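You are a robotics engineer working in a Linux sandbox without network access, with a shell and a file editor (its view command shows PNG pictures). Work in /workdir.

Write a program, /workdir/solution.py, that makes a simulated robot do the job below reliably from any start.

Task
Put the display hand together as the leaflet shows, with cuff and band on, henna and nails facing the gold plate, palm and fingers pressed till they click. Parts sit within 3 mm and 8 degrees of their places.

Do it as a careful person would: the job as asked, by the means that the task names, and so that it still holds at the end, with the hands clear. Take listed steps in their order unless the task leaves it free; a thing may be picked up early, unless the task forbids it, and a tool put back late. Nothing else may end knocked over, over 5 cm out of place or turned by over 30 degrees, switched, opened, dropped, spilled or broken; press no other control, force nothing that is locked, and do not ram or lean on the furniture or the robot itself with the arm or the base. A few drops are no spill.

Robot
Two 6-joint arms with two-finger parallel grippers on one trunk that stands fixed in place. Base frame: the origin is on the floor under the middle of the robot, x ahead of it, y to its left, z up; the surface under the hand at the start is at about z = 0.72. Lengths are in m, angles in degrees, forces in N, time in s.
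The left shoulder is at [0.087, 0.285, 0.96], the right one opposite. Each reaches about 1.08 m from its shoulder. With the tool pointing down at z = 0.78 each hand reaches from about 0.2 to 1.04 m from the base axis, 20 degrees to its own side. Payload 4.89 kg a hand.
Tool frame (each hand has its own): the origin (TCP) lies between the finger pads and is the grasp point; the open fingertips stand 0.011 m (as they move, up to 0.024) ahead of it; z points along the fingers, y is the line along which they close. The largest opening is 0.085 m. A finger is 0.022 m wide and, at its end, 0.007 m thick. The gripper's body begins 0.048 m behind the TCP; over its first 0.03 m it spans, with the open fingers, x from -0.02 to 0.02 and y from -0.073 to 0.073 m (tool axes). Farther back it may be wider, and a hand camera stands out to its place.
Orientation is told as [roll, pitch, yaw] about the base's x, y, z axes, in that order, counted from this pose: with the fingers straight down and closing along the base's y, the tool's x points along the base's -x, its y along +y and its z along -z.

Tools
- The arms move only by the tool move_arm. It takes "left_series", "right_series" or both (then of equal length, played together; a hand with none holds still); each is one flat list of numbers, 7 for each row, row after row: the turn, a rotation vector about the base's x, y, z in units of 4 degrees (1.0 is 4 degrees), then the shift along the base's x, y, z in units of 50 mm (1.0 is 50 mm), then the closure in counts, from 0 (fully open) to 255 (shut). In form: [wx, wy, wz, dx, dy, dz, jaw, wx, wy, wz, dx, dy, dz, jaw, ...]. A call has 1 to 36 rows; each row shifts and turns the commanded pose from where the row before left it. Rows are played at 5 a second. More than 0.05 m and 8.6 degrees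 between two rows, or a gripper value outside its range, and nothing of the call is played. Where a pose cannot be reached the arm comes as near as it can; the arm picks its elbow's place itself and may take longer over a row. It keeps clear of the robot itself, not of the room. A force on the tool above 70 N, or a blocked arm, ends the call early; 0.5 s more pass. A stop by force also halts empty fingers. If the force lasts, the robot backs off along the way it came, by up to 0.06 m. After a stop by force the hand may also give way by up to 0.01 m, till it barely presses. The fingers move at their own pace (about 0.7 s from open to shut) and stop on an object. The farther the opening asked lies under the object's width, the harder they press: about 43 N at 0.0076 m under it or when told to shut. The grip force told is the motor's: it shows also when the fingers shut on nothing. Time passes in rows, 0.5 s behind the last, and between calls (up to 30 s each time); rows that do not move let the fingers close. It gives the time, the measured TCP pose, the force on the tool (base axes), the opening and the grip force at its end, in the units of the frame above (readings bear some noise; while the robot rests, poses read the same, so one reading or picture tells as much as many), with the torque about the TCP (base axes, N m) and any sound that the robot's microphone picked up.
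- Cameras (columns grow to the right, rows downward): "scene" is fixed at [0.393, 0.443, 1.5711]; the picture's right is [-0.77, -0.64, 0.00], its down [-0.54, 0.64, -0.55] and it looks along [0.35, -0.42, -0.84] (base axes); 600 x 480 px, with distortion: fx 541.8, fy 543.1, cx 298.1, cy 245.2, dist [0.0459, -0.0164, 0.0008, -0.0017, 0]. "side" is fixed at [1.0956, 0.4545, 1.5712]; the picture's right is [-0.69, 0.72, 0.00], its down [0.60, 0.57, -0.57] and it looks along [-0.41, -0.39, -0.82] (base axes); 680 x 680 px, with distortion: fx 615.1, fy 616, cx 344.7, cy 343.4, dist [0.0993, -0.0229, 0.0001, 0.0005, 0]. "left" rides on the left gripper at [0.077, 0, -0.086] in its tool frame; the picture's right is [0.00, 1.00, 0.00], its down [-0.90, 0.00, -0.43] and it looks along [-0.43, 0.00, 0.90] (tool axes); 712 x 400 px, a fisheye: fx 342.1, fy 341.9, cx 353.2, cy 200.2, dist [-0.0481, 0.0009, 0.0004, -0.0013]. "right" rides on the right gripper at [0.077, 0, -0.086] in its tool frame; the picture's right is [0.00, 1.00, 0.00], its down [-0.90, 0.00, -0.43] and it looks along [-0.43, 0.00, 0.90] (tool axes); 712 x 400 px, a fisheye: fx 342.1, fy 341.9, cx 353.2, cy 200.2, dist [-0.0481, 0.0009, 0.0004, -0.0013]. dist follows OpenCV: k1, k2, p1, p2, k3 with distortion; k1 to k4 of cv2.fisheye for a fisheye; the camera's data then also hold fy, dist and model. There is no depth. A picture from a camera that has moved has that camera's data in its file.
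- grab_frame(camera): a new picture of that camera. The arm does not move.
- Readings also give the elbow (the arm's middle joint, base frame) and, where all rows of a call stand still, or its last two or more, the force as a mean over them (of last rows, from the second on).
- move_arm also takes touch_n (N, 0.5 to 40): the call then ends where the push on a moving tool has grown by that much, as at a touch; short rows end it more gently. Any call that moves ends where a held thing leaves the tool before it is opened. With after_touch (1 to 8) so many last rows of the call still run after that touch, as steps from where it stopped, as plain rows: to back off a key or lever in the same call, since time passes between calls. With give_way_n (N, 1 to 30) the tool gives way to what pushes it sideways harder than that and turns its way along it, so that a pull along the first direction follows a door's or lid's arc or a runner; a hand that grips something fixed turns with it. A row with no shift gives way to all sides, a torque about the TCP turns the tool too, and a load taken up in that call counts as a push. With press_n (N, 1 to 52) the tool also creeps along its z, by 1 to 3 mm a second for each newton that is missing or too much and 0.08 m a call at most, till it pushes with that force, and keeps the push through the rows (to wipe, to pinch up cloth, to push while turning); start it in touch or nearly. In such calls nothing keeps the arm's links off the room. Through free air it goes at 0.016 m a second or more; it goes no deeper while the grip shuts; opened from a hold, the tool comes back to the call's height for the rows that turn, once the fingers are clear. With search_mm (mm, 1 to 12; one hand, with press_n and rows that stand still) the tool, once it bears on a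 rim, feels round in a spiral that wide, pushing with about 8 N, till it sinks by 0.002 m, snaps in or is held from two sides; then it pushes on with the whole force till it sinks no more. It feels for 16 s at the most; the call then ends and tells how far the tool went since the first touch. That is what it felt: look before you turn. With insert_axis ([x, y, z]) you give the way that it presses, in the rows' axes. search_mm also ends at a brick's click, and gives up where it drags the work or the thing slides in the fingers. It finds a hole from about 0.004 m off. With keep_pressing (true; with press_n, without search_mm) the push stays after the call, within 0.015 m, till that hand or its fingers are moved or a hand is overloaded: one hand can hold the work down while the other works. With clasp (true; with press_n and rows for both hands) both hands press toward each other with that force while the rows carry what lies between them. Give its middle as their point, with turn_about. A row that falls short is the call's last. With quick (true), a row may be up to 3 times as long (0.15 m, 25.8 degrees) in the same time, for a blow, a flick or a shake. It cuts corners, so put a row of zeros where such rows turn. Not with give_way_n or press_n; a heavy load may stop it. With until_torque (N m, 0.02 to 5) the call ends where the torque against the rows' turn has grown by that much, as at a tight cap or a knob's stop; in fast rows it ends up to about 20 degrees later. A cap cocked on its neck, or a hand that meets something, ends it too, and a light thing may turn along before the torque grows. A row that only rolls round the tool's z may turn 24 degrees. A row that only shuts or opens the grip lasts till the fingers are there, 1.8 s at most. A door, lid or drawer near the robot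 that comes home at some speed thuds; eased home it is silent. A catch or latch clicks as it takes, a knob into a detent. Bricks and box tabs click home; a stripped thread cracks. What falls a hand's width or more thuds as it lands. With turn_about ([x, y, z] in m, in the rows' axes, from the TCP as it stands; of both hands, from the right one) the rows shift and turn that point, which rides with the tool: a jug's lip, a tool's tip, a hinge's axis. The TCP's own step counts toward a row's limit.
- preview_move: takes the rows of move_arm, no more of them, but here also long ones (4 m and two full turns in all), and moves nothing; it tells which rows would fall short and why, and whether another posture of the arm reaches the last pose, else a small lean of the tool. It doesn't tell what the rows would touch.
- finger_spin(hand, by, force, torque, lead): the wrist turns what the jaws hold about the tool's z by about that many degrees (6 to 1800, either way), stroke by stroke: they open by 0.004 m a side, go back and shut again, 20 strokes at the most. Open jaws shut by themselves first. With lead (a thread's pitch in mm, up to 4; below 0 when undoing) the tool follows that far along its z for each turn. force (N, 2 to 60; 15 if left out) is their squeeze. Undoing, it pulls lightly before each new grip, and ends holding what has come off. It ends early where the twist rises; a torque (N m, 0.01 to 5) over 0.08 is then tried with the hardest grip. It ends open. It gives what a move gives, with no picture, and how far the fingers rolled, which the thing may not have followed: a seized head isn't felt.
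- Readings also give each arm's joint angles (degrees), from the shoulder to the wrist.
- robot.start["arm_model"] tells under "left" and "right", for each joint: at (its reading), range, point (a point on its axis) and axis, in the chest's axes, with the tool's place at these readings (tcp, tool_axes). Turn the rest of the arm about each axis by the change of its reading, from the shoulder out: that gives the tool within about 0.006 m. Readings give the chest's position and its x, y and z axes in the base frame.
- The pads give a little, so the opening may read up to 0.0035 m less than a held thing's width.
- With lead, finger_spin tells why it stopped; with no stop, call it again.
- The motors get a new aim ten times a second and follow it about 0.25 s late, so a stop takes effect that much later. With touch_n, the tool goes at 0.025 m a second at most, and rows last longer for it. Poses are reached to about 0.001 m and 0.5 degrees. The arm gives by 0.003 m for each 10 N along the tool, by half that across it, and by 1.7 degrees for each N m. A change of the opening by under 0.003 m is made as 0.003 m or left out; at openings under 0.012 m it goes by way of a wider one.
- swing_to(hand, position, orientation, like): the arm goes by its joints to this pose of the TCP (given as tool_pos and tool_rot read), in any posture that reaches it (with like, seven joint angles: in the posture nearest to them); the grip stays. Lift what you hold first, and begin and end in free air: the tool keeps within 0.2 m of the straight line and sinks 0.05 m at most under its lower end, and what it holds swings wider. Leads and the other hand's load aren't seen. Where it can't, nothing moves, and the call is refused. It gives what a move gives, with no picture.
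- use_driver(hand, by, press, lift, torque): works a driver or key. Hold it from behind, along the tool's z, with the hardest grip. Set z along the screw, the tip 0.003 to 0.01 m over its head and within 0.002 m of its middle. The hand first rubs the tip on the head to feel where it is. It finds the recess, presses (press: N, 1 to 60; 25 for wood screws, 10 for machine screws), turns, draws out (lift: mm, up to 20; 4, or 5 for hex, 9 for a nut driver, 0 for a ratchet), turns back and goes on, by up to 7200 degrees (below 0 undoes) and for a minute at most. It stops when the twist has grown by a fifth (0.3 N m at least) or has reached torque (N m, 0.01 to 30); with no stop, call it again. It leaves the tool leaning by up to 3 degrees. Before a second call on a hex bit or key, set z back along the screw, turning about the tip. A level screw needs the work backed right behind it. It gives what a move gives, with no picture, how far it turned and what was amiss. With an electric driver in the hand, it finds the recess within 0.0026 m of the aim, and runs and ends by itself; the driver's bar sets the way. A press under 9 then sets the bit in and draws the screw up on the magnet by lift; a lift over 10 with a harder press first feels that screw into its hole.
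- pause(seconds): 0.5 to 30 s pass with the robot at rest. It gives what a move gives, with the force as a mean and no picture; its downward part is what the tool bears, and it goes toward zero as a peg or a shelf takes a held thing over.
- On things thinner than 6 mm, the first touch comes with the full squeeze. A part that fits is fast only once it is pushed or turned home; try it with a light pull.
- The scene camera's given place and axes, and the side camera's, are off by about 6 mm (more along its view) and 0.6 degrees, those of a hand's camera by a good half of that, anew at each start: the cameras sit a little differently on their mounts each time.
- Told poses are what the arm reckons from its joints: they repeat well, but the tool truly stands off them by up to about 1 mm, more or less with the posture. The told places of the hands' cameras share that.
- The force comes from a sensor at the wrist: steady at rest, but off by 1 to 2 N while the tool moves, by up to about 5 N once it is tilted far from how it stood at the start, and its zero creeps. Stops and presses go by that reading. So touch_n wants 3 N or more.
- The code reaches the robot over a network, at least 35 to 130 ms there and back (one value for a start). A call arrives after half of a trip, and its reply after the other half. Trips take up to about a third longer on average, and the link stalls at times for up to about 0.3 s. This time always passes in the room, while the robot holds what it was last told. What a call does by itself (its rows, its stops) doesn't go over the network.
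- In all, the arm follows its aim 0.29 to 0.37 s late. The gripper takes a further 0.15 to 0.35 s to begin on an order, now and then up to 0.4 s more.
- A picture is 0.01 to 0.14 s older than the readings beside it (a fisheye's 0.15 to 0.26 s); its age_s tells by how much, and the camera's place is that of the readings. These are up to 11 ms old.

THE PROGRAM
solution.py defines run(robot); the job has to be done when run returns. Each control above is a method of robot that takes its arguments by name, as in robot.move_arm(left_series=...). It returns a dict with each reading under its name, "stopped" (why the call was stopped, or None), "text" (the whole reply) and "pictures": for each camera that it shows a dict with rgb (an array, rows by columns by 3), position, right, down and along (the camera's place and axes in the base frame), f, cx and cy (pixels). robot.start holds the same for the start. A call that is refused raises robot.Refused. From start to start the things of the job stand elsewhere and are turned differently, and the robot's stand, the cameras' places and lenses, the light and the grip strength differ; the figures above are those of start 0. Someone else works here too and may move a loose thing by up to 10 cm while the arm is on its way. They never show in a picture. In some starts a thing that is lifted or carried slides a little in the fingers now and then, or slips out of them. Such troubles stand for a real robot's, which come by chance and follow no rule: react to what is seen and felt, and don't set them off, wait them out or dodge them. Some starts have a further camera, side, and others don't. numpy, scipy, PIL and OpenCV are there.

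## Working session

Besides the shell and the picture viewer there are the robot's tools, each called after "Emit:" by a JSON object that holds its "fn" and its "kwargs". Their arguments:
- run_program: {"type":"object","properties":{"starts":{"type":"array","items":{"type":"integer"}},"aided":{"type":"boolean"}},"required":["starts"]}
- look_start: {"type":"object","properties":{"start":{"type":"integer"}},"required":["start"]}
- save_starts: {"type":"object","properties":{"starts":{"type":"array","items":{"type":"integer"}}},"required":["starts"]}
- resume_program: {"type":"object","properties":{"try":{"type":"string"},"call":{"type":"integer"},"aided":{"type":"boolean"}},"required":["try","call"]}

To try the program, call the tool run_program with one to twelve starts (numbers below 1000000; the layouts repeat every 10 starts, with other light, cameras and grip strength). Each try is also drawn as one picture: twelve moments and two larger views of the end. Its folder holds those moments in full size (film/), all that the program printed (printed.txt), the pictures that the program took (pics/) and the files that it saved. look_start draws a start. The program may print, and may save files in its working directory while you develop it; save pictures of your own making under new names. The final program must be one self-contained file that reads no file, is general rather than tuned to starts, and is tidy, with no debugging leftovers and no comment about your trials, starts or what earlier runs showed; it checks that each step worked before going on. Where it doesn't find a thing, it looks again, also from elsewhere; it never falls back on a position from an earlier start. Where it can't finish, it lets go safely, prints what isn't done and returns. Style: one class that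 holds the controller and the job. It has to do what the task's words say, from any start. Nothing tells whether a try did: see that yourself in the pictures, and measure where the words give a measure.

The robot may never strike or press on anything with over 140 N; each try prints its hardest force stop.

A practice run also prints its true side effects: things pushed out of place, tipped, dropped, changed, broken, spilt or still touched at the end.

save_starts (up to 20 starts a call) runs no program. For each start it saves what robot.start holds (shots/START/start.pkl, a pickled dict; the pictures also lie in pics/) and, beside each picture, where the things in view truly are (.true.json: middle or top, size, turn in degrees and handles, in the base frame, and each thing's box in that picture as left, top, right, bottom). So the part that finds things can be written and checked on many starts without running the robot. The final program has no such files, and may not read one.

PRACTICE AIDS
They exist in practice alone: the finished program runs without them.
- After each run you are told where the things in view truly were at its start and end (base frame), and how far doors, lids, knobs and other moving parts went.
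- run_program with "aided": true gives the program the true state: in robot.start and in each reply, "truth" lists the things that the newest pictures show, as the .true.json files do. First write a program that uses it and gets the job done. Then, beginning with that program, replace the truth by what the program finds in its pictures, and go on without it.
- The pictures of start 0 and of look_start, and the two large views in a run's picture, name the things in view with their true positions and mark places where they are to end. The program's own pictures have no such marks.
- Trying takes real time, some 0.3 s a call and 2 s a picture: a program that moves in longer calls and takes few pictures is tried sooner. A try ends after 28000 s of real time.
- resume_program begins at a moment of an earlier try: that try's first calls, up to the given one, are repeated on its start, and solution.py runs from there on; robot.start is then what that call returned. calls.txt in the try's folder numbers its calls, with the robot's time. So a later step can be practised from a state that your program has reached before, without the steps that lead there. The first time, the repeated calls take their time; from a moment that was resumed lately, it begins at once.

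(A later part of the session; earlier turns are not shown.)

```bash
cd /workdir && ls && wc -l src/*.py && ls runs | tail -20
```

```text
build.sh
dev
pics
runs
shots
solution.py
src
start0
w
   95 src/a_head.py
   20 src/b_init.py
  109 src/c_shapes.py
  114 src/d_vision.py
  155 src/e_motion.py
   76 src/f_move.py
  115 src/g_look.py
  288 src/h_find.py
  349 src/i_handle.py
  222 src/k_job.py
    4 src/z_run.py
 1547 total
014_start0
015_start5
016_start0
016_start1
016_start2
016_start3
016_start4
016_start5
016_start6
016_start7
016_start8
016_start9
017_start1
018_start1
019_start1
020_start1
020_start2
021_start2
021_start5
021_start6
```

```bash
cd /workdir && cat src/a_head.py src/b_init.py src/c_shapes.py
```

```text
"""Puts the display hand together: cuff, palm, thumb, four fingers, band.

The left arm fetches the parts and lends its camera as a second view; the right arm fits them from above.
Poses are 4 x 4 matrices in metres. In a part's own frame z is up, -y faces the gold plate, and the thumb is at -x.
"""
from functools import partial
from itertools import combinations, islice, product
from types import SimpleNamespace as Record

import cv2
import numpy as np
from numpy.linalg import inv, norm
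from scipy.optimize import least_squares
from scipy.spatial import cKDTree
from scipy.spatial.transform import Rotation

MM = 0.001
X, Y, Z = np.eye(3)
HANDS = ("left", "right")
TRIES = 7

# The robot: the left arm's foot (the right arm is its mirror image), and the opening for some closure counts.
ARM_FOOT = np.array([0.06, 0.42, 0.96])
MIRROR = {"left": np.eye(4), "right": np.diag([1.0, -1, 1, 1])}
OPENINGS, CLOSURES = (0, 0.0089, 0.0185, 0.0318, 0.0522, 0.0725, 0.0851), (255, 230, 200, 160, 100, 40, 0)
WIDE = 0.085

# The kit, in millimetres. For each finger: length, bend (degrees), seat on the palm (x, z) and the nail's colour.
FINGERS = {
    "thumb": Record(length=59, bend=20, seat=(-56, 30), nail=-15),
    "index": Record(length=73, bend=0, seat=(-31.5, 78), nail=15),
    "middle": Record(length=82, bend=0, seat=(-10.5, 78), nail=165),
    "ring": Record(length=76, bend=0, seat=(10.5, 78), nail=65),
    "little": Record(length=61, bend=0, seat=(31.5, 78), nail=55),
}
PARTS = ("cuff", "palm", *FINGERS, "band")
PALM_OUTLINE = [(23, 0), (36, 18), (43, 46), (43, 78), (-43, 78), (-43, 30), (-67.5, 30), (-65.8, 19), (-42, 7), (-23, 0)]
WIDTHS = {"stand": 0.0467, "cuff": 0.06, "band": 0.0215, "post": 0.02, "palm": 0.024, "collar": 0.018, "shaft": 0.015}
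HOLDS = {"stand": (52, 15), "palm": (62, 15), "cuff": (9, 7), "band": (4.5, 3.3), "post": (-4, 4)}
BENCH, SHELF = (0.46, 0.27), (0.56, 0.1)
FELT, POST, HOVER = 0.007, 0.01, 0.016
NAIL_SIZE, NAIL_PLACE, NAIL_LEAN = (5.2, 2.2, 8), (0, -5.8, 0.5), 6
WOOD_HUE = (0.12, -0.2)

# Pictures are mapped onto this part of the table, in cells of this size, at two heights.
WORK_AREA = ((0.22, -0.26), (1.22, 0.44))
CELL = 0.002
SLICES = (0.013, 0.05)
BARE, WOOD, MARK, METAL, LIT = range(5)


def unit(v):
    v = np.asarray(v, float)
    return v / (norm(v, axis=-1, keepdims=True) + 1e-12)


def frame(origin, z, x):
    """The pose at origin whose z axis is z and whose x axis comes nearest to x."""
    z = unit(z)
    y = unit(np.cross(z, x))
    pose = np.eye(4)
    pose[:3] = np.column_stack([np.cross(y, z), y, z, origin])
    return pose


def shift(by):
    pose = np.eye(4)
    pose[:3, 3] = by
    return pose


def turn(degrees, about=(0, 0, 0)):
    """The turn by a rotation vector, given in degrees, about a point."""
    pose = np.eye(4)
    pose[:3, :3] = Rotation.from_rotvec(degrees, degrees=True).as_matrix()
    pose[:3, 3] = about - pose[:3, :3] @ about
    return pose


def turn_between(a, b):
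    return Rotation.from_matrix(b[:3, :3] @ a[:3, :3].T).as_rotvec(degrees=True)


def apply(pose, points):
    return np.asarray(points) @ pose[:3, :3].T + pose[:3, 3]


def heading(azimuth, dip=0):
    azimuth, dip = np.radians([azimuth, dip])
    return np.array([np.cos(azimuth) * np.cos(dip), np.sin(azimuth) * np.cos(dip), -np.sin(dip)])


class DisplayHand:
    """The controller and the job."""

    def __init__(self, robot):
        self.robot = robot
        self.reading = robot.start
        self.shapes = self.kit()
        self.cube = self.mesh([self.block((0, 0, 0), (1, 1, 1))]).triangles / MM
        self.closure = dict.fromkeys(HANDS, 0.0)
        self.held = dict.fromkeys(HANDS)
        self.mounts = {hand: inv(self.tool(hand)) @ self.told_camera(robot.start["pictures"][hand]) for hand in HANDS}
        self.corrections = {hand: np.eye(4) for hand in HANDS}
        self.gains = {hand: np.ones(3, np.float32) for hand in HANDS}
        self.table = 0.72
        self.poses = {}
        self.pegs = []
        self.board = None
        self.leaflet = self.clutter = np.zeros((0, 4))
        self.fitted = []
        self.tries = 0
        self.chance = np.random.default_rng(0)
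        self.clicked = False

    # ---- Shapes: each is a list of solids, and a solid is a stack of rings (mm) with a finish between each two ----

    @staticmethod
    def lathe(profile, finish=WOOD, at=(0, 0, 0), sides=24):
        angles = np.arange(sides) * 2 * np.pi / sides
        rings = [np.column_stack([r * np.cos(angles), r * np.sin(angles), np.full(sides, z)]) for r, z in profile]
        return np.array(rings) + at, finish

    @staticmethod
    def slab(outline, low, high, bevel=0.0, finish=WOOD):
        """A prism over an anticlockwise outline, with its edges rounded by bevel."""
        corners = np.array(outline, float)
        sides = unit(np.roll(corners, -1, 0) - corners)
        inward = sides[:, ::-1] * [-1, 1]
        before = np.roll(inward, 1, 0)
        mitre = (inward + before) / (1 + np.sum(inward * before, 1, keepdims=True))
        steps = [(1, 0), (0.3, 0.3), (0, 1)] if bevel else [(0, 0)]
        levels = [(corners + a * bevel * mitre, low + b * bevel) for a, b in steps]
        levels += [(corners + a * bevel * mitre, high - b * bevel) for a, b in steps[::-1]]
        middle = np.broadcast_to(corners.mean(0), corners.shape)
        levels = [(middle, low), *levels, (middle, high)]
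        return np.array([np.column_stack([ring, np.full(len(ring), z)]) for ring, z in levels]), finish

    @classmethod
    def block(cls, low, high, bevel=0.0, finish=BARE):
        outline = [(low[0], low[1]), (high[0], low[1]), (high[0], high[1]), (low[0], high[1])]
        return cls.slab(outline, low[2], high[2], bevel, finish)

    @staticmethod
    def mesh(solids):
        """Triangles, points on the surface, and points along the edges with the faces on either side."""
        triangles, skin, edges = [], [], []
        for rings, finish in solids:
            here = rings * MM
            ahead = np.roll(here, -1, 1)
            a, b, c, d = here[:-1], ahead[:-1], ahead[1:], here[1:]
            triangles += [np.stack(three, 2).reshape(-1, 3, 3) for three in ((a, b, c), (a, c, d))]
            finish = np.broadcast_to(np.reshape(finish, (-1, 1, 1)), (*a.shape[:2], 1))
            face = np.concatenate([unit(np.cross(c - a, d - b)), finish], 2)
            edges.append(np.concatenate([a, d, np.roll(face, 1, 1), face], 2).reshape(-1, 14))
            edges.append(np.concatenate([b[1:], a[1:], face[:-1], face[1:]], 2).reshape(-1, 14))
            for p, q, r, s in zip(*(corner.reshape(-1, 3) for corner in (a, b, c, d))):
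                u = np.linspace(0, 1, int(max(norm(q - p), norm(r - s)) / (3 * MM)) + 2)[:, None, None]
                v = np.linspace(0, 1, int(max(norm(s - p), norm(r - q)) / (3 * MM)) + 2)[:, None]
                skin.append(((p + u * (q - p)) * (1 - v) + (s + u * (r - s)) * v).reshape(-1, 3))
        triangles, skin, edges = np.vstack(triangles), np.vstack(skin), np.vstack(edges)
        area = norm(np.cross(triangles[:, 1] - triangles[:, 0], triangles[:, 2] - triangles[:, 0]), axis=1)
        counts = np.ceil(norm(edges[:, 3:6] - edges[:, :3], axis=1) / (2 * MM)).astype(int)
        share = np.concatenate([(np.arange(n) + 0.5) / max(n, 1) for n in counts])[:, None]
        edges = np.repeat(edges, counts, 0)
        way = edges[:, 3:6] - edges[:, :3]
        low, high = skin.min(0), skin.max(0)
        return Record(triangles=triangles[area > 1e-10], low=low, high=high, middle=(low + high) / 2,
                      round=np.ptp([*high[:2], *-low[:2]]) < 0.1 * MM,
                      skin=skin[np.unique(np.round(skin / (3 * MM)), axis=0, return_index=True)[1]],
                      points=edges[:, :3] + share * way, tangents=unit(way),
                      lengths=norm(way, axis=1) / np.repeat(counts, counts),
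                      normals=np.stack([edges[:, 6:9], edges[:, 10:13]], 1), finishes=edges[:, [9, 13]])

    def finger_solids(self, finger):
        neck = finger.length - 8.4
        heights = [16 + (finger.length - 16) * share for share in (0, 0.36, 0.396, 0.615, 0.651)]
        shaft = [(np.interp(z, [16, neck], [8.05, 6.9]), z) for z in heights]
        dome = [(6.9 * np.cos(a), neck + 7.6 * np.sin(a)) for a in np.linspace(0, np.pi / 2, 6)]
        rings, _ = self.lathe([(0, 0.4), (9.2, 0.4), (9.2, 16), *shaft, *dome])
        rings[4:] = apply(turn(-finger.bend * Y, 16 * Z), rings[4:])
        return [(rings, [WOOD] * 4 + [MARK, WOOD, MARK] + [WOOD] * 6)]

    def kit(self):
        def pin(radius, x, z):
            profile = [(radius + 0.3, 0.05), (radius, 0.05), (radius, 10.5), (radius - 0.8, 12), (0, 12)]
            return self.lathe(profile, [WOOD, METAL, METAL, METAL], (x, 0, z), 16)

        def hoop(inner, outer, height, sides):
            mid = (inner + outer) / 2
            profile = [(mid, 0), (outer, 0), (outer, height), (inner, height), (inner, 0), (mid, 0)]
            return [self.lathe(profile, [WOOD, WOOD, LIT, WOOD, WOOD], sides=sides)]

        body, _ = self.slab(PALM_OUTLINE, -12, 12, bevel=2.5)
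        body[[0, -1], :, 1] = 24
        solids = {name: self.finger_solids(finger) for name, finger in FINGERS.items()}
        solids["palm"] = [(apply(turn(90 * X), body), WOOD)] + [pin(3, *finger.seat) for finger in FINGERS.values()]
        solids["stand"] = [self.block((-59.6, -49.6, 0.5), (59.6, 49.6, 20), 2, WOOD), pin(3.5, -11.5, 66), pin(3.5, 11.5, 66),
                           self.lathe([(25, 20.05), (24.2, 20.05), (22.5, 65.7), (0, 66)], [MARK, WOOD, LIT], sides=48)]
        solids["cuff"] = hoop(26.3, 29.9, 15.5, 48)
        solids["band"] = hoop(8.5, 10.7, 8, 24)
        solids["peg"] = [self.lathe([(0, 0), (3, 0), (3, 11), (2, 12), (0, 12)], sides=16)]
        solids["post"] = [self.lathe([(0, -10), (10, -10), (10, 0), (6, 0), (6, 5), (0, 5)])]
        solids["pads"] = [self.block((-11.8, y, -27.9), (10.2, y + 7.5, 9.6)) for y in (-50.05, 42.55)]
        return {name: self.mesh(parts) for name, parts in solids.items()}

    @staticmethod
    def tip(width):
        """How far the fingertips stand ahead of the TCP at an opening."""
        return np.sqrt(0.057 ** 2 - (width / 2 - 0.0063) ** 2) - 0.033

    def gripper_boxes(self, width):
        """Boxes (low and high corner, tool frame) that hold the gripper; the first two are its pads."""
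        gap, tip = width / 2 / MM, self.tip(width) / MM
        jaw = [[(-11, gap, tip - 37.5), (11, gap + 7.5, tip)],
               [(-8, gap + 7, tip - 38), (8, gap + 14, tip - 5)],
               [(-19.5, gap + 1, tip - 58), (19.5, gap + 31, tip - 38)],
               [(-19.5, min(gap, 8), -96), (19.5, 63 + gap / 4, tip - 58)]]
        boxes = [np.sort(np.multiply(box, [1, side, 1]), 0) for box in jaw for side in (1, -1)]
        boxes += [[(-25, -40, -80), (25, 40, -48)], [(-38, -38, -200), (38, 38, -80)],
                  [(-56, -19, -123), (-30, 19, -79)], [(38, -10, -128), (66, 10, -102)],
                  [(62, -20, -119), (101, 20, -87)]]
        return np.array(boxes, float) * MM
```

```bash
cd /workdir && cat src/d_vision.py src/k_job.py
```

```text
    # ---- Measuring in pictures ----

    @staticmethod
    def project(view, points):
        x, y, z = np.moveaxis(apply(inv(view.pose), points), -1, 0)
        radius = np.hypot(x, y) + 1e-12
        angle = np.arctan2(radius, z)
        scale = angle * np.polyval([*view.dist[::-1], 1], angle ** 2) / radius
        return np.stack([x * scale, y * scale], -1) * view.focal + view.centre

    @staticmethod
    def rays(view, pixels):
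        """Unit rays through pixels, in the camera's axes."""
        flat = (pixels - view.centre) / view.focal
        angle = radius = norm(flat, axis=-1, keepdims=True) + 1e-12
        for _ in range(8):
            angle = radius / np.polyval([*view.dist[::-1], 1], angle ** 2)
        return np.concatenate([flat * np.sin(angle) / radius, np.cos(angle)], -1)

    @staticmethod
    def colours(view, pixels):
        return cv2.remap(view.image, pixels.astype(np.float32), None, cv2.INTER_LINEAR)

    @staticmethod
    def warmth(colours):
        """Red against blue, which shade hardly changes: high for wood and gold, low for felt."""
        return np.log((colours[..., 0] + 6) / (colours[..., 2] + 6))

    @staticmethod
    def framed(view, pixels, border=4):
        inside = (pixels > border) & (pixels < np.array(view.image.shape[1::-1]) - border - 1)
        return inside.all(-1) & (norm(pixels - view.centre, axis=-1) < view.focal[0] - border)

    @staticmethod
    def hidden(eye, points, triangles, slack=0.7 * MM):
        """Which points lie behind one of the triangles, seen from the eye."""
        sight = points - eye
        sight = (sight - slack * unit(sight)).astype(np.float32)
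        a, b, c = np.moveaxis(triangles - eye, 1, 0)
        walls = np.stack([np.cross(b, c), np.cross(c, a), np.cross(a, b)])
        volume = np.sum(a * walls[0], 1)
        facing = volume < -1e-14
        weights = (walls[:, facing] / volume[facing, None]).astype(np.float32) @ sight.T
        return ((weights.min(0) > 0) & (weights.sum(0) > 1)).any(0)

    def outline(self, view, shape, pose, screens):
        """The edge points that a view shows, their pixels, the way across them and the finishes on that way."""
        eye = view.pose[:3, 3]
        front = np.einsum("nij,nj->ni", shape.normals, apply(inv(pose), eye) - shape.points) > 0
        convex = np.sum(np.cross(shape.normals[:, 0], shape.normals[:, 1]) * shape.tangents, 1) > 0
        drawn = front.all(1) & (shape.finishes[:, 0] != shape.finishes[:, 1])
        chosen = np.flatnonzero(drawn | ((front[:, 0] != front[:, 1]) & convex))
        points = apply(pose, shape.points[chosen])
        pixels = self.project(view, points)
        along = self.project(view, points + MM * shape.tangents[chosen] @ pose[:3, :3].T) - pixels
        finishes = np.where(front[chosen], shape.finishes[chosen], -1)
        seen = self.framed(view, pixels) & ~self.hidden(eye, points, np.vstack([apply(pose, shape.triangles), screens]))
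        spans = np.minimum(norm(along, axis=1) * shape.lengths[chosen] / MM / 4, 1)
        return points[seen], pixels[seen], (unit(along)[:, ::-1] * [-1, 1])[seen], finishes[seen], spans[seen]

    def edges_across(self, view, pixels, across, finishes, reach):
        """The offsets (pixels) of the picture's edges on the way across each edge point, and how well they suit it."""
        steps = np.arange(-reach - 1.5, reach + 1.6, 0.5)
        colours = self.colours(view, pixels[:, None] + steps[:, None] * across[:, None])
        red, green, blue = np.moveaxis(colours[:, 2:] - colours[:, :-2], -1, 0)
        light = (red + green + blue) / 3
        strength = np.sqrt(0.4 * light ** 2 + (red - blue) ** 2 + (green - (red + blue) / 2) ** 2)
        before, peak, after = strength[:, :-2], strength[:, 1:-1], strength[:, 2:]
        offsets = steps[2:-2] + np.clip(0.25 * (before - after) / (before - 2 * peak + after - 1e-6), -0.5, 0.5)
        warming = (self.warmth(colours[:, 4:]) - self.warmth(colours[:, :-4]))
        warm = np.isin(finishes, (WOOD, LIT, MARK)).astype(float)
        shade = np.select([finishes == MARK, finishes == LIT], [-1.0, 1.0]) * warm.all(1, keepdims=True)
        suits = np.clip(1 + 12 * (np.diff(warm) * warming - 0.06), 0.2, 1) ** np.abs(np.diff(warm))
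        suits *= np.diff(shade) * light[:, 1:-1] >= 0
        contrast = suits * peak / (colours[:, 2:-2].mean(-1) + 25) * ((peak >= before) & (peak > after))
        merit = contrast ** 2 / (contrast ** 2 + 0.04 ** 2) * np.sqrt(contrast / (contrast.max(1, keepdims=True) + 1e-9))
        return offsets, merit

    def fit(self, shape, guess, views, slack=(5, 5, 5, 8, 8, 8), reaches=(9, 5, 3), screens=(), focus=None):
        """Moves a shape till its edges lie on the pictures' edges. Returns its pose and the share of edges found.

        slack is how far (mm, degrees; base axes) the guess may be off; edges near the focus count the most.
        """
        pose, share = guess, 0.0
        prior = np.diag(1 / np.square(slack, dtype=float))
        prior[3:, 3:] += 1e4 * shape.round * np.outer(guess[:3, 2], guess[:3, 2])
        for reach in reaches:
            middle = apply(pose, shape.middle)
            found = []
            for view in views:
                points, pixels, across, finishes, spans = self.outline(view, shape, pose, np.vstack([view.screens, *screens]))
                if len(points) < 5:
                    continue
                slope = np.column_stack([np.sum((self.project(view, points + 0.1 * MM * axis) - pixels) * across, 1) * 10
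                                         for axis in (X, Y, Z)])
                slope = np.hstack([slope, np.radians(np.cross((points - middle) / MM, slope))])
                if focus is not None:
                    spans = spans / (1 + (norm(points - focus, axis=1) / 0.02) ** 2)
                found.append((slope, spans, *self.edges_across(view, pixels, across, finishes, reach)))
            if not found:
                return guess, 0.0
            slope, spans, offsets, merit = map(np.concatenate, zip(*found))
            gone = np.concatenate([(middle - apply(guess, shape.middle)) / MM, turn_between(guess, pose)])
            step = np.zeros(6)
            for spread in np.geomspace(0.6 * reach, max(0.15 * reach, 0.7), 7):
                belief = merit * np.exp(-0.5 * ((offsets - (slope @ step)[:, None]) / spread) ** 2)
                total = belief.sum(1) + 1e-9
                weighted = slope.T * (spans * total / (total + 0.25))
                step = np.linalg.solve(weighted @ slope + prior, weighted @ (np.sum(belief * offsets, 1) / total) - prior @ gone)
            pose = shift(step[:3] * MM) @ turn(step[3:], middle) @ pose
            match = merit * np.exp(-0.5 * (offsets - (slope @ step)[:, None]) ** 2)
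            share = np.average(match.max(1), weights=spans)
        return pose, share

    # ---- Fitting the parts ----

    def seat(self, name):
        """The part that this one sits on, and the pose that it has there."""
        if name in FINGERS:
            support, (x, z) = "palm", FINGERS[name].seat
        else:
            support, x, z = {"cuff": ("stand", 0, 20), "palm": ("stand", 0, 66), "band": ("ring", 0, 16)}[name]
        pose = self.poses["stand"].copy()
        pose[:3, 3] = apply(self.poses[support], (x * MM, 0, z * MM))
        return support, frame(pose[:3, 3], Z, pose[:3, 0])

    def side_views(self, point, distance=0.15):
        """Two pictures of a point by the left camera, from either side of where the gold plate faces."""
        back = self.poses["stand"][:3, 1]
        azimuth = np.degrees(np.arctan2(back[1], back[0]))
        nearer = np.copysign(28, np.cross(back, self.tool("left")[:3, 2])[2])
        self.grip("left", WIDE)
        return [self.look_at("left", point, azimuth + aside, 20, distance, 0.02, 18) for aside in (nearer, -nearer)]

    def watch(self, support, focus, point):
        """Side views of a point, each shifted so that it shows the support around the focus where it is known to be.

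        They also tell if the stand has slid.
        """
        views, load = self.side_views(point), self.held["right"]
        held = [apply(self.tool("right") @ load.pose, self.shapes[load.name].triangles)] if load else []
        body = "palm" if "palm" in self.fitted else "stand"
        pose, share = self.fit(self.shapes[body], self.poses[body], views, (4, 4, 0.01, 0.01, 0.01, 0.3), (14, 8, 5, 3),
                               self.screens([body]) + held)
        self.log("watch", body, pose, share, (pose - self.poses[body])[:3, 3] / MM)
        if share < 0.33:
            raise RuntimeError(f"the {body} is not where it was")
        slide = pose @ inv(self.poses[body])
        self.poses.update({name: slide @ self.poses[name] for name in ("stand", *self.fitted)})
        for view in views:
            pose, share = self.fit(self.shapes[support], self.poses[support], [view], (1, 1, 1, 0.01, 0.01, 0.01), (5, 3),
                                   self.screens([support]) + held, focus)
            self.log("register", support, (pose - self.poses[support])[:3, 3] / MM, share)
            correction = self.poses[support] @ inv(pose)
            view.pose, view.screens = correction @ view.pose, apply(correction, view.screens)
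        return views

    def align(self, name, height):
        """Brings the part in the right hand to hang over the top of its support, which is this high over its seat."""
        load = self.held["right"]

        def hover():
            seat = self.seat(name)[1]
            if self.shapes[name].round:
                seat = frame(seat[:3, 3], Z, (frame(seat[:3, 3], -Z, seat[:3, 0]) @ load.pose)[:3, 0])
            return shift((height + HOVER) * Z) @ seat

        if self.miss("right", hover() @ inv(load.pose)) > 0.02:
            self.park("left")
            self.travel("right", shift(0.015 * Z) @ hover() @ inv(load.pose), 0.04)
        self.settle("right", hover() @ inv(load.pose))
        for _ in range(4):
            top = hover()[:3, 3] - HOVER * Z
            views = self.watch(self.seat(name)[0], top, top + 0.03 * Z)
            pose = self.refit("right", views)
            self.log("align", name, (pose - hover())[:3, 3] / MM, turn_between(hover(), pose))
            load.pose = inv(self.tool("right")) @ pose
            self.settle("right", hover() @ inv(load.pose))
            if norm((pose - hover())[:3, 3]) < 2.5 * MM and norm(turn_between(hover(), pose)) < 3:
                break

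    def lower_on(self, name):
        """Lowers the part in the right hand onto its seat, and lets go of it."""
        load, height = self.held["right"], {"cuff": 0.058, "band": 0.06}.get(name, 0.012)
        self.clicked = False
        for x, y in ((0, 0), (0, 0), (0, 0.8), (0, -0.8), (0.8, 0), (-0.8, 0)):
            self.align(name, height)
            goal = shift((x * MM, y * MM, 0.003 - HOVER)) @ self.tool("right")
            if self.glide("right", goal, 0.004, touch_n=5):
                self.settle("right", goal)
                self.nudge("right", -height * Z, 0.0015, touch_n=5)
            short = (self.tool("right") @ load.pose - self.seat(name)[1])[2, 3]
            self.log("lowered", name, short / MM, self.force("right"), self.reading["stopped"])
            if short < 0.007:
                self.fitted.append(name)
                self.poses[name] = self.let_go("right", 0.01)
                return self.nudge("right", (height + 0.03) * Z)
            self.nudge("right", (height + HOVER - short) * Z)
        raise RuntimeError(f"the {name} doesn't go onto its seat")

    def inspect(self, name):
        """Measures a part on its seat. Returns how far it is shifted (mm) and turned (degrees) from there."""
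        shape, (support, seat) = self.shapes[name], self.seat(name)
        views = self.watch(support, seat[:3, 3], apply(seat, (*shape.middle[:2], shape.high[2])))
        seat = self.seat(name)[1]
        pose, share = self.fit(shape, seat, views, (2, 2, 2, 3, 3, 5), screens=self.screens([name]))
        agreement = 1
        if name in FINGERS:
            pose, agreement = self.face_nail(name, pose, views)
            self.log("nails", np.array([turn_between(seat, self.face_nail(name, pose, [view])[0])[2] for view in views]))
        self.log("seated", name, pose, share, agreement, (pose - seat)[:3, 3] / MM, turn_between(seat, pose))
        if share < 0.35 or agreement < 0.4:
            raise RuntimeError(f"the {name} is not to be seen on its seat")
        self.poses[name] = pose
        return (pose - seat)[:3, 3] / MM, turn_between(seat, pose)

    def turn_nail(self, name):
        """Turns a finger on its pin, while it is still loose, till the nail faces the gold plate."""
        for _ in range(10):
            astray = self.inspect(name)[1][2]
            if abs(astray) < 2.5:
                return
            start, end = (self.seat(name)[1] @ turn(side * np.clip(astray / 2, -15, 15) * Z) @ self.fitting_grasp(name)
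                          for side in (1, -1))
            self.grip("right", WIDTHS["shaft"] + 0.01)
            self.travel("right", shift(0.04 * Z) @ start)
            self.glide("right", start, 0.005, touch_n=6)
            self.settle("right", start)
            self.take_hold("right", name, self.poses[name], WIDTHS["shaft"])
            self.glide("right", end)
            self.poses[name] = self.let_go("right", 0.01)
            self.nudge("right", 0.04 * Z)
        raise RuntimeError(f"the {name}'s nail doesn't come to face the plate")

    def press_home(self, name):
        """Presses on a part with the shut fingertips, harder and harder, till it clicks."""
        x = {"palm": 0, "thumb": -0.013}.get(name, 0.004)
        place = (x, 0, self.shapes[name].high[2] + self.tip(0))
        touch = self.seat(name)[1] @ frame(place, -Z, self.fitting_grasp(name)[:3, 0])
        self.travel("right", shift(0.015 * Z) @ touch)
        self.grip("right", 0)
        rest = self.force("right")[2]
        self.glide("right", shift(-0.003 * Z) @ touch, 0.002, touch_n=5)
        for _ in range(20):
            if self.clicked or self.force("right")[2] - rest > 52 or self.miss("right", touch) > 0.005:
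                break
            self.nudge("right", -2.5 * MM * Z)
            self.log("push", self.force("right"), (self.tool("right") - touch)[:3, 3] / MM, self.reading.get("heard"))
        self.nudge("right", 0.05 * Z, 0.005)
        if not self.clicked:
            raise RuntimeError(f"the {name} doesn't click")

    def mount(self, name):
        if name not in self.fitted:
            self.take(name)
            self.lower_on(name)
        if name in FINGERS and not self.clicked:
            self.turn_nail(name)
        if name in (*FINGERS, "palm") and not self.clicked:
            self.press_home(name)
        off, turned = map(norm, self.inspect(name))
        if off > 3 or turned > 8:
            raise RuntimeError(f"the {name} sits {off:.1f} mm and {turned:.0f} degrees off its place")

    # ---- The job ----

    def first_look(self):
        for hand in HANDS:
            self.nudge(hand, max(0.001, self.table + 0.33 - self.tool(hand)[2, 3]) * Z)
        points = []
        for hand in HANDS[::-1]:
            views = self.overview(hand)
            points.append(self.calibrate(hand, views))
            self.balance(hand, views)
        self.leaflet = self.find_leaflet(np.vstack(points))
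        self.survey(views)

    def lay_out(self):
        """Sets the stand on the bench, gold plate to the left, and fetches what the built hand would bar the way to."""
        for name in PARTS:
            if norm(self.middle(name)[:2] - BENCH) < 0.14:
                self.carry_near(name)
        for _ in range(3):
            if norm(self.middle("stand")[:2] - BENCH) > 0.05 or self.poses["stand"][1, 1] > -0.99:
                self.carry_near("stand")
                views = self.side_views(self.middle("stand") + 0.04 * Z, 0.2)
                self.confirm("stand", views)
                self.face_plate(views)
        for name in (*FINGERS, "band"):
            if self.stretch("left", self.middle(name)) > 0.88:
                self.carry_near(name)

    def free_hands(self):
        """Backs both hands off whatever they were at, and sets down what they carry."""
        self.call("pause", seconds=1.5)
        for hand in HANDS[::-1]:
            load = self.held[hand]
            if load and (load.name in self.poses or self.held[self.other(hand)]):
                self.held[hand] = None
            if not self.held[hand] and self.closure[hand] == CLOSURES[0] and self.width(hand) > 0.003:
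                self.grip(hand, self.width(hand) + 0.01)
            if self.tool(hand)[2, 3] < self.table + 0.3:
                self.nudge(hand, -0.07 * self.tool(hand)[:3, 2], touch_n=15)
        for hand in HANDS:
            if self.held[hand]:
                self.put_away(hand)

    def withdraw(self):
        for hand in HANDS:
            self.park(hand)

    def attempt(self, step, *recovery):
        """Tries a step till it works, with the recovery between the tries. Tells whether it did."""
        for self.tries in range(TRIES):
            try:
                for action in (*recovery, step) if self.tries else (step,):
                    action()
                return True
            except (RuntimeError, self.robot.Refused) as trouble:
                print(f"Trouble: {trouble}.")
                self.log("TROUBLE", trouble)
        return False

    def run(self):
        steps = {"finding the parts": self.first_look, "laying them out": self.lay_out,
                 **{f"fitting the {name}": partial(self.mount, name) for name in PARTS}}
        for title, step in list(steps.items()):
            if not self.attempt(step, self.free_hands, self.withdraw, self.survey):
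                print(f"Not done: {', '.join(steps)}.")
                self.attempt(self.free_hands)
                break
            del steps[title]
        self.attempt(self.withdraw, self.free_hands)

    def log(self, *items):
        pass
```

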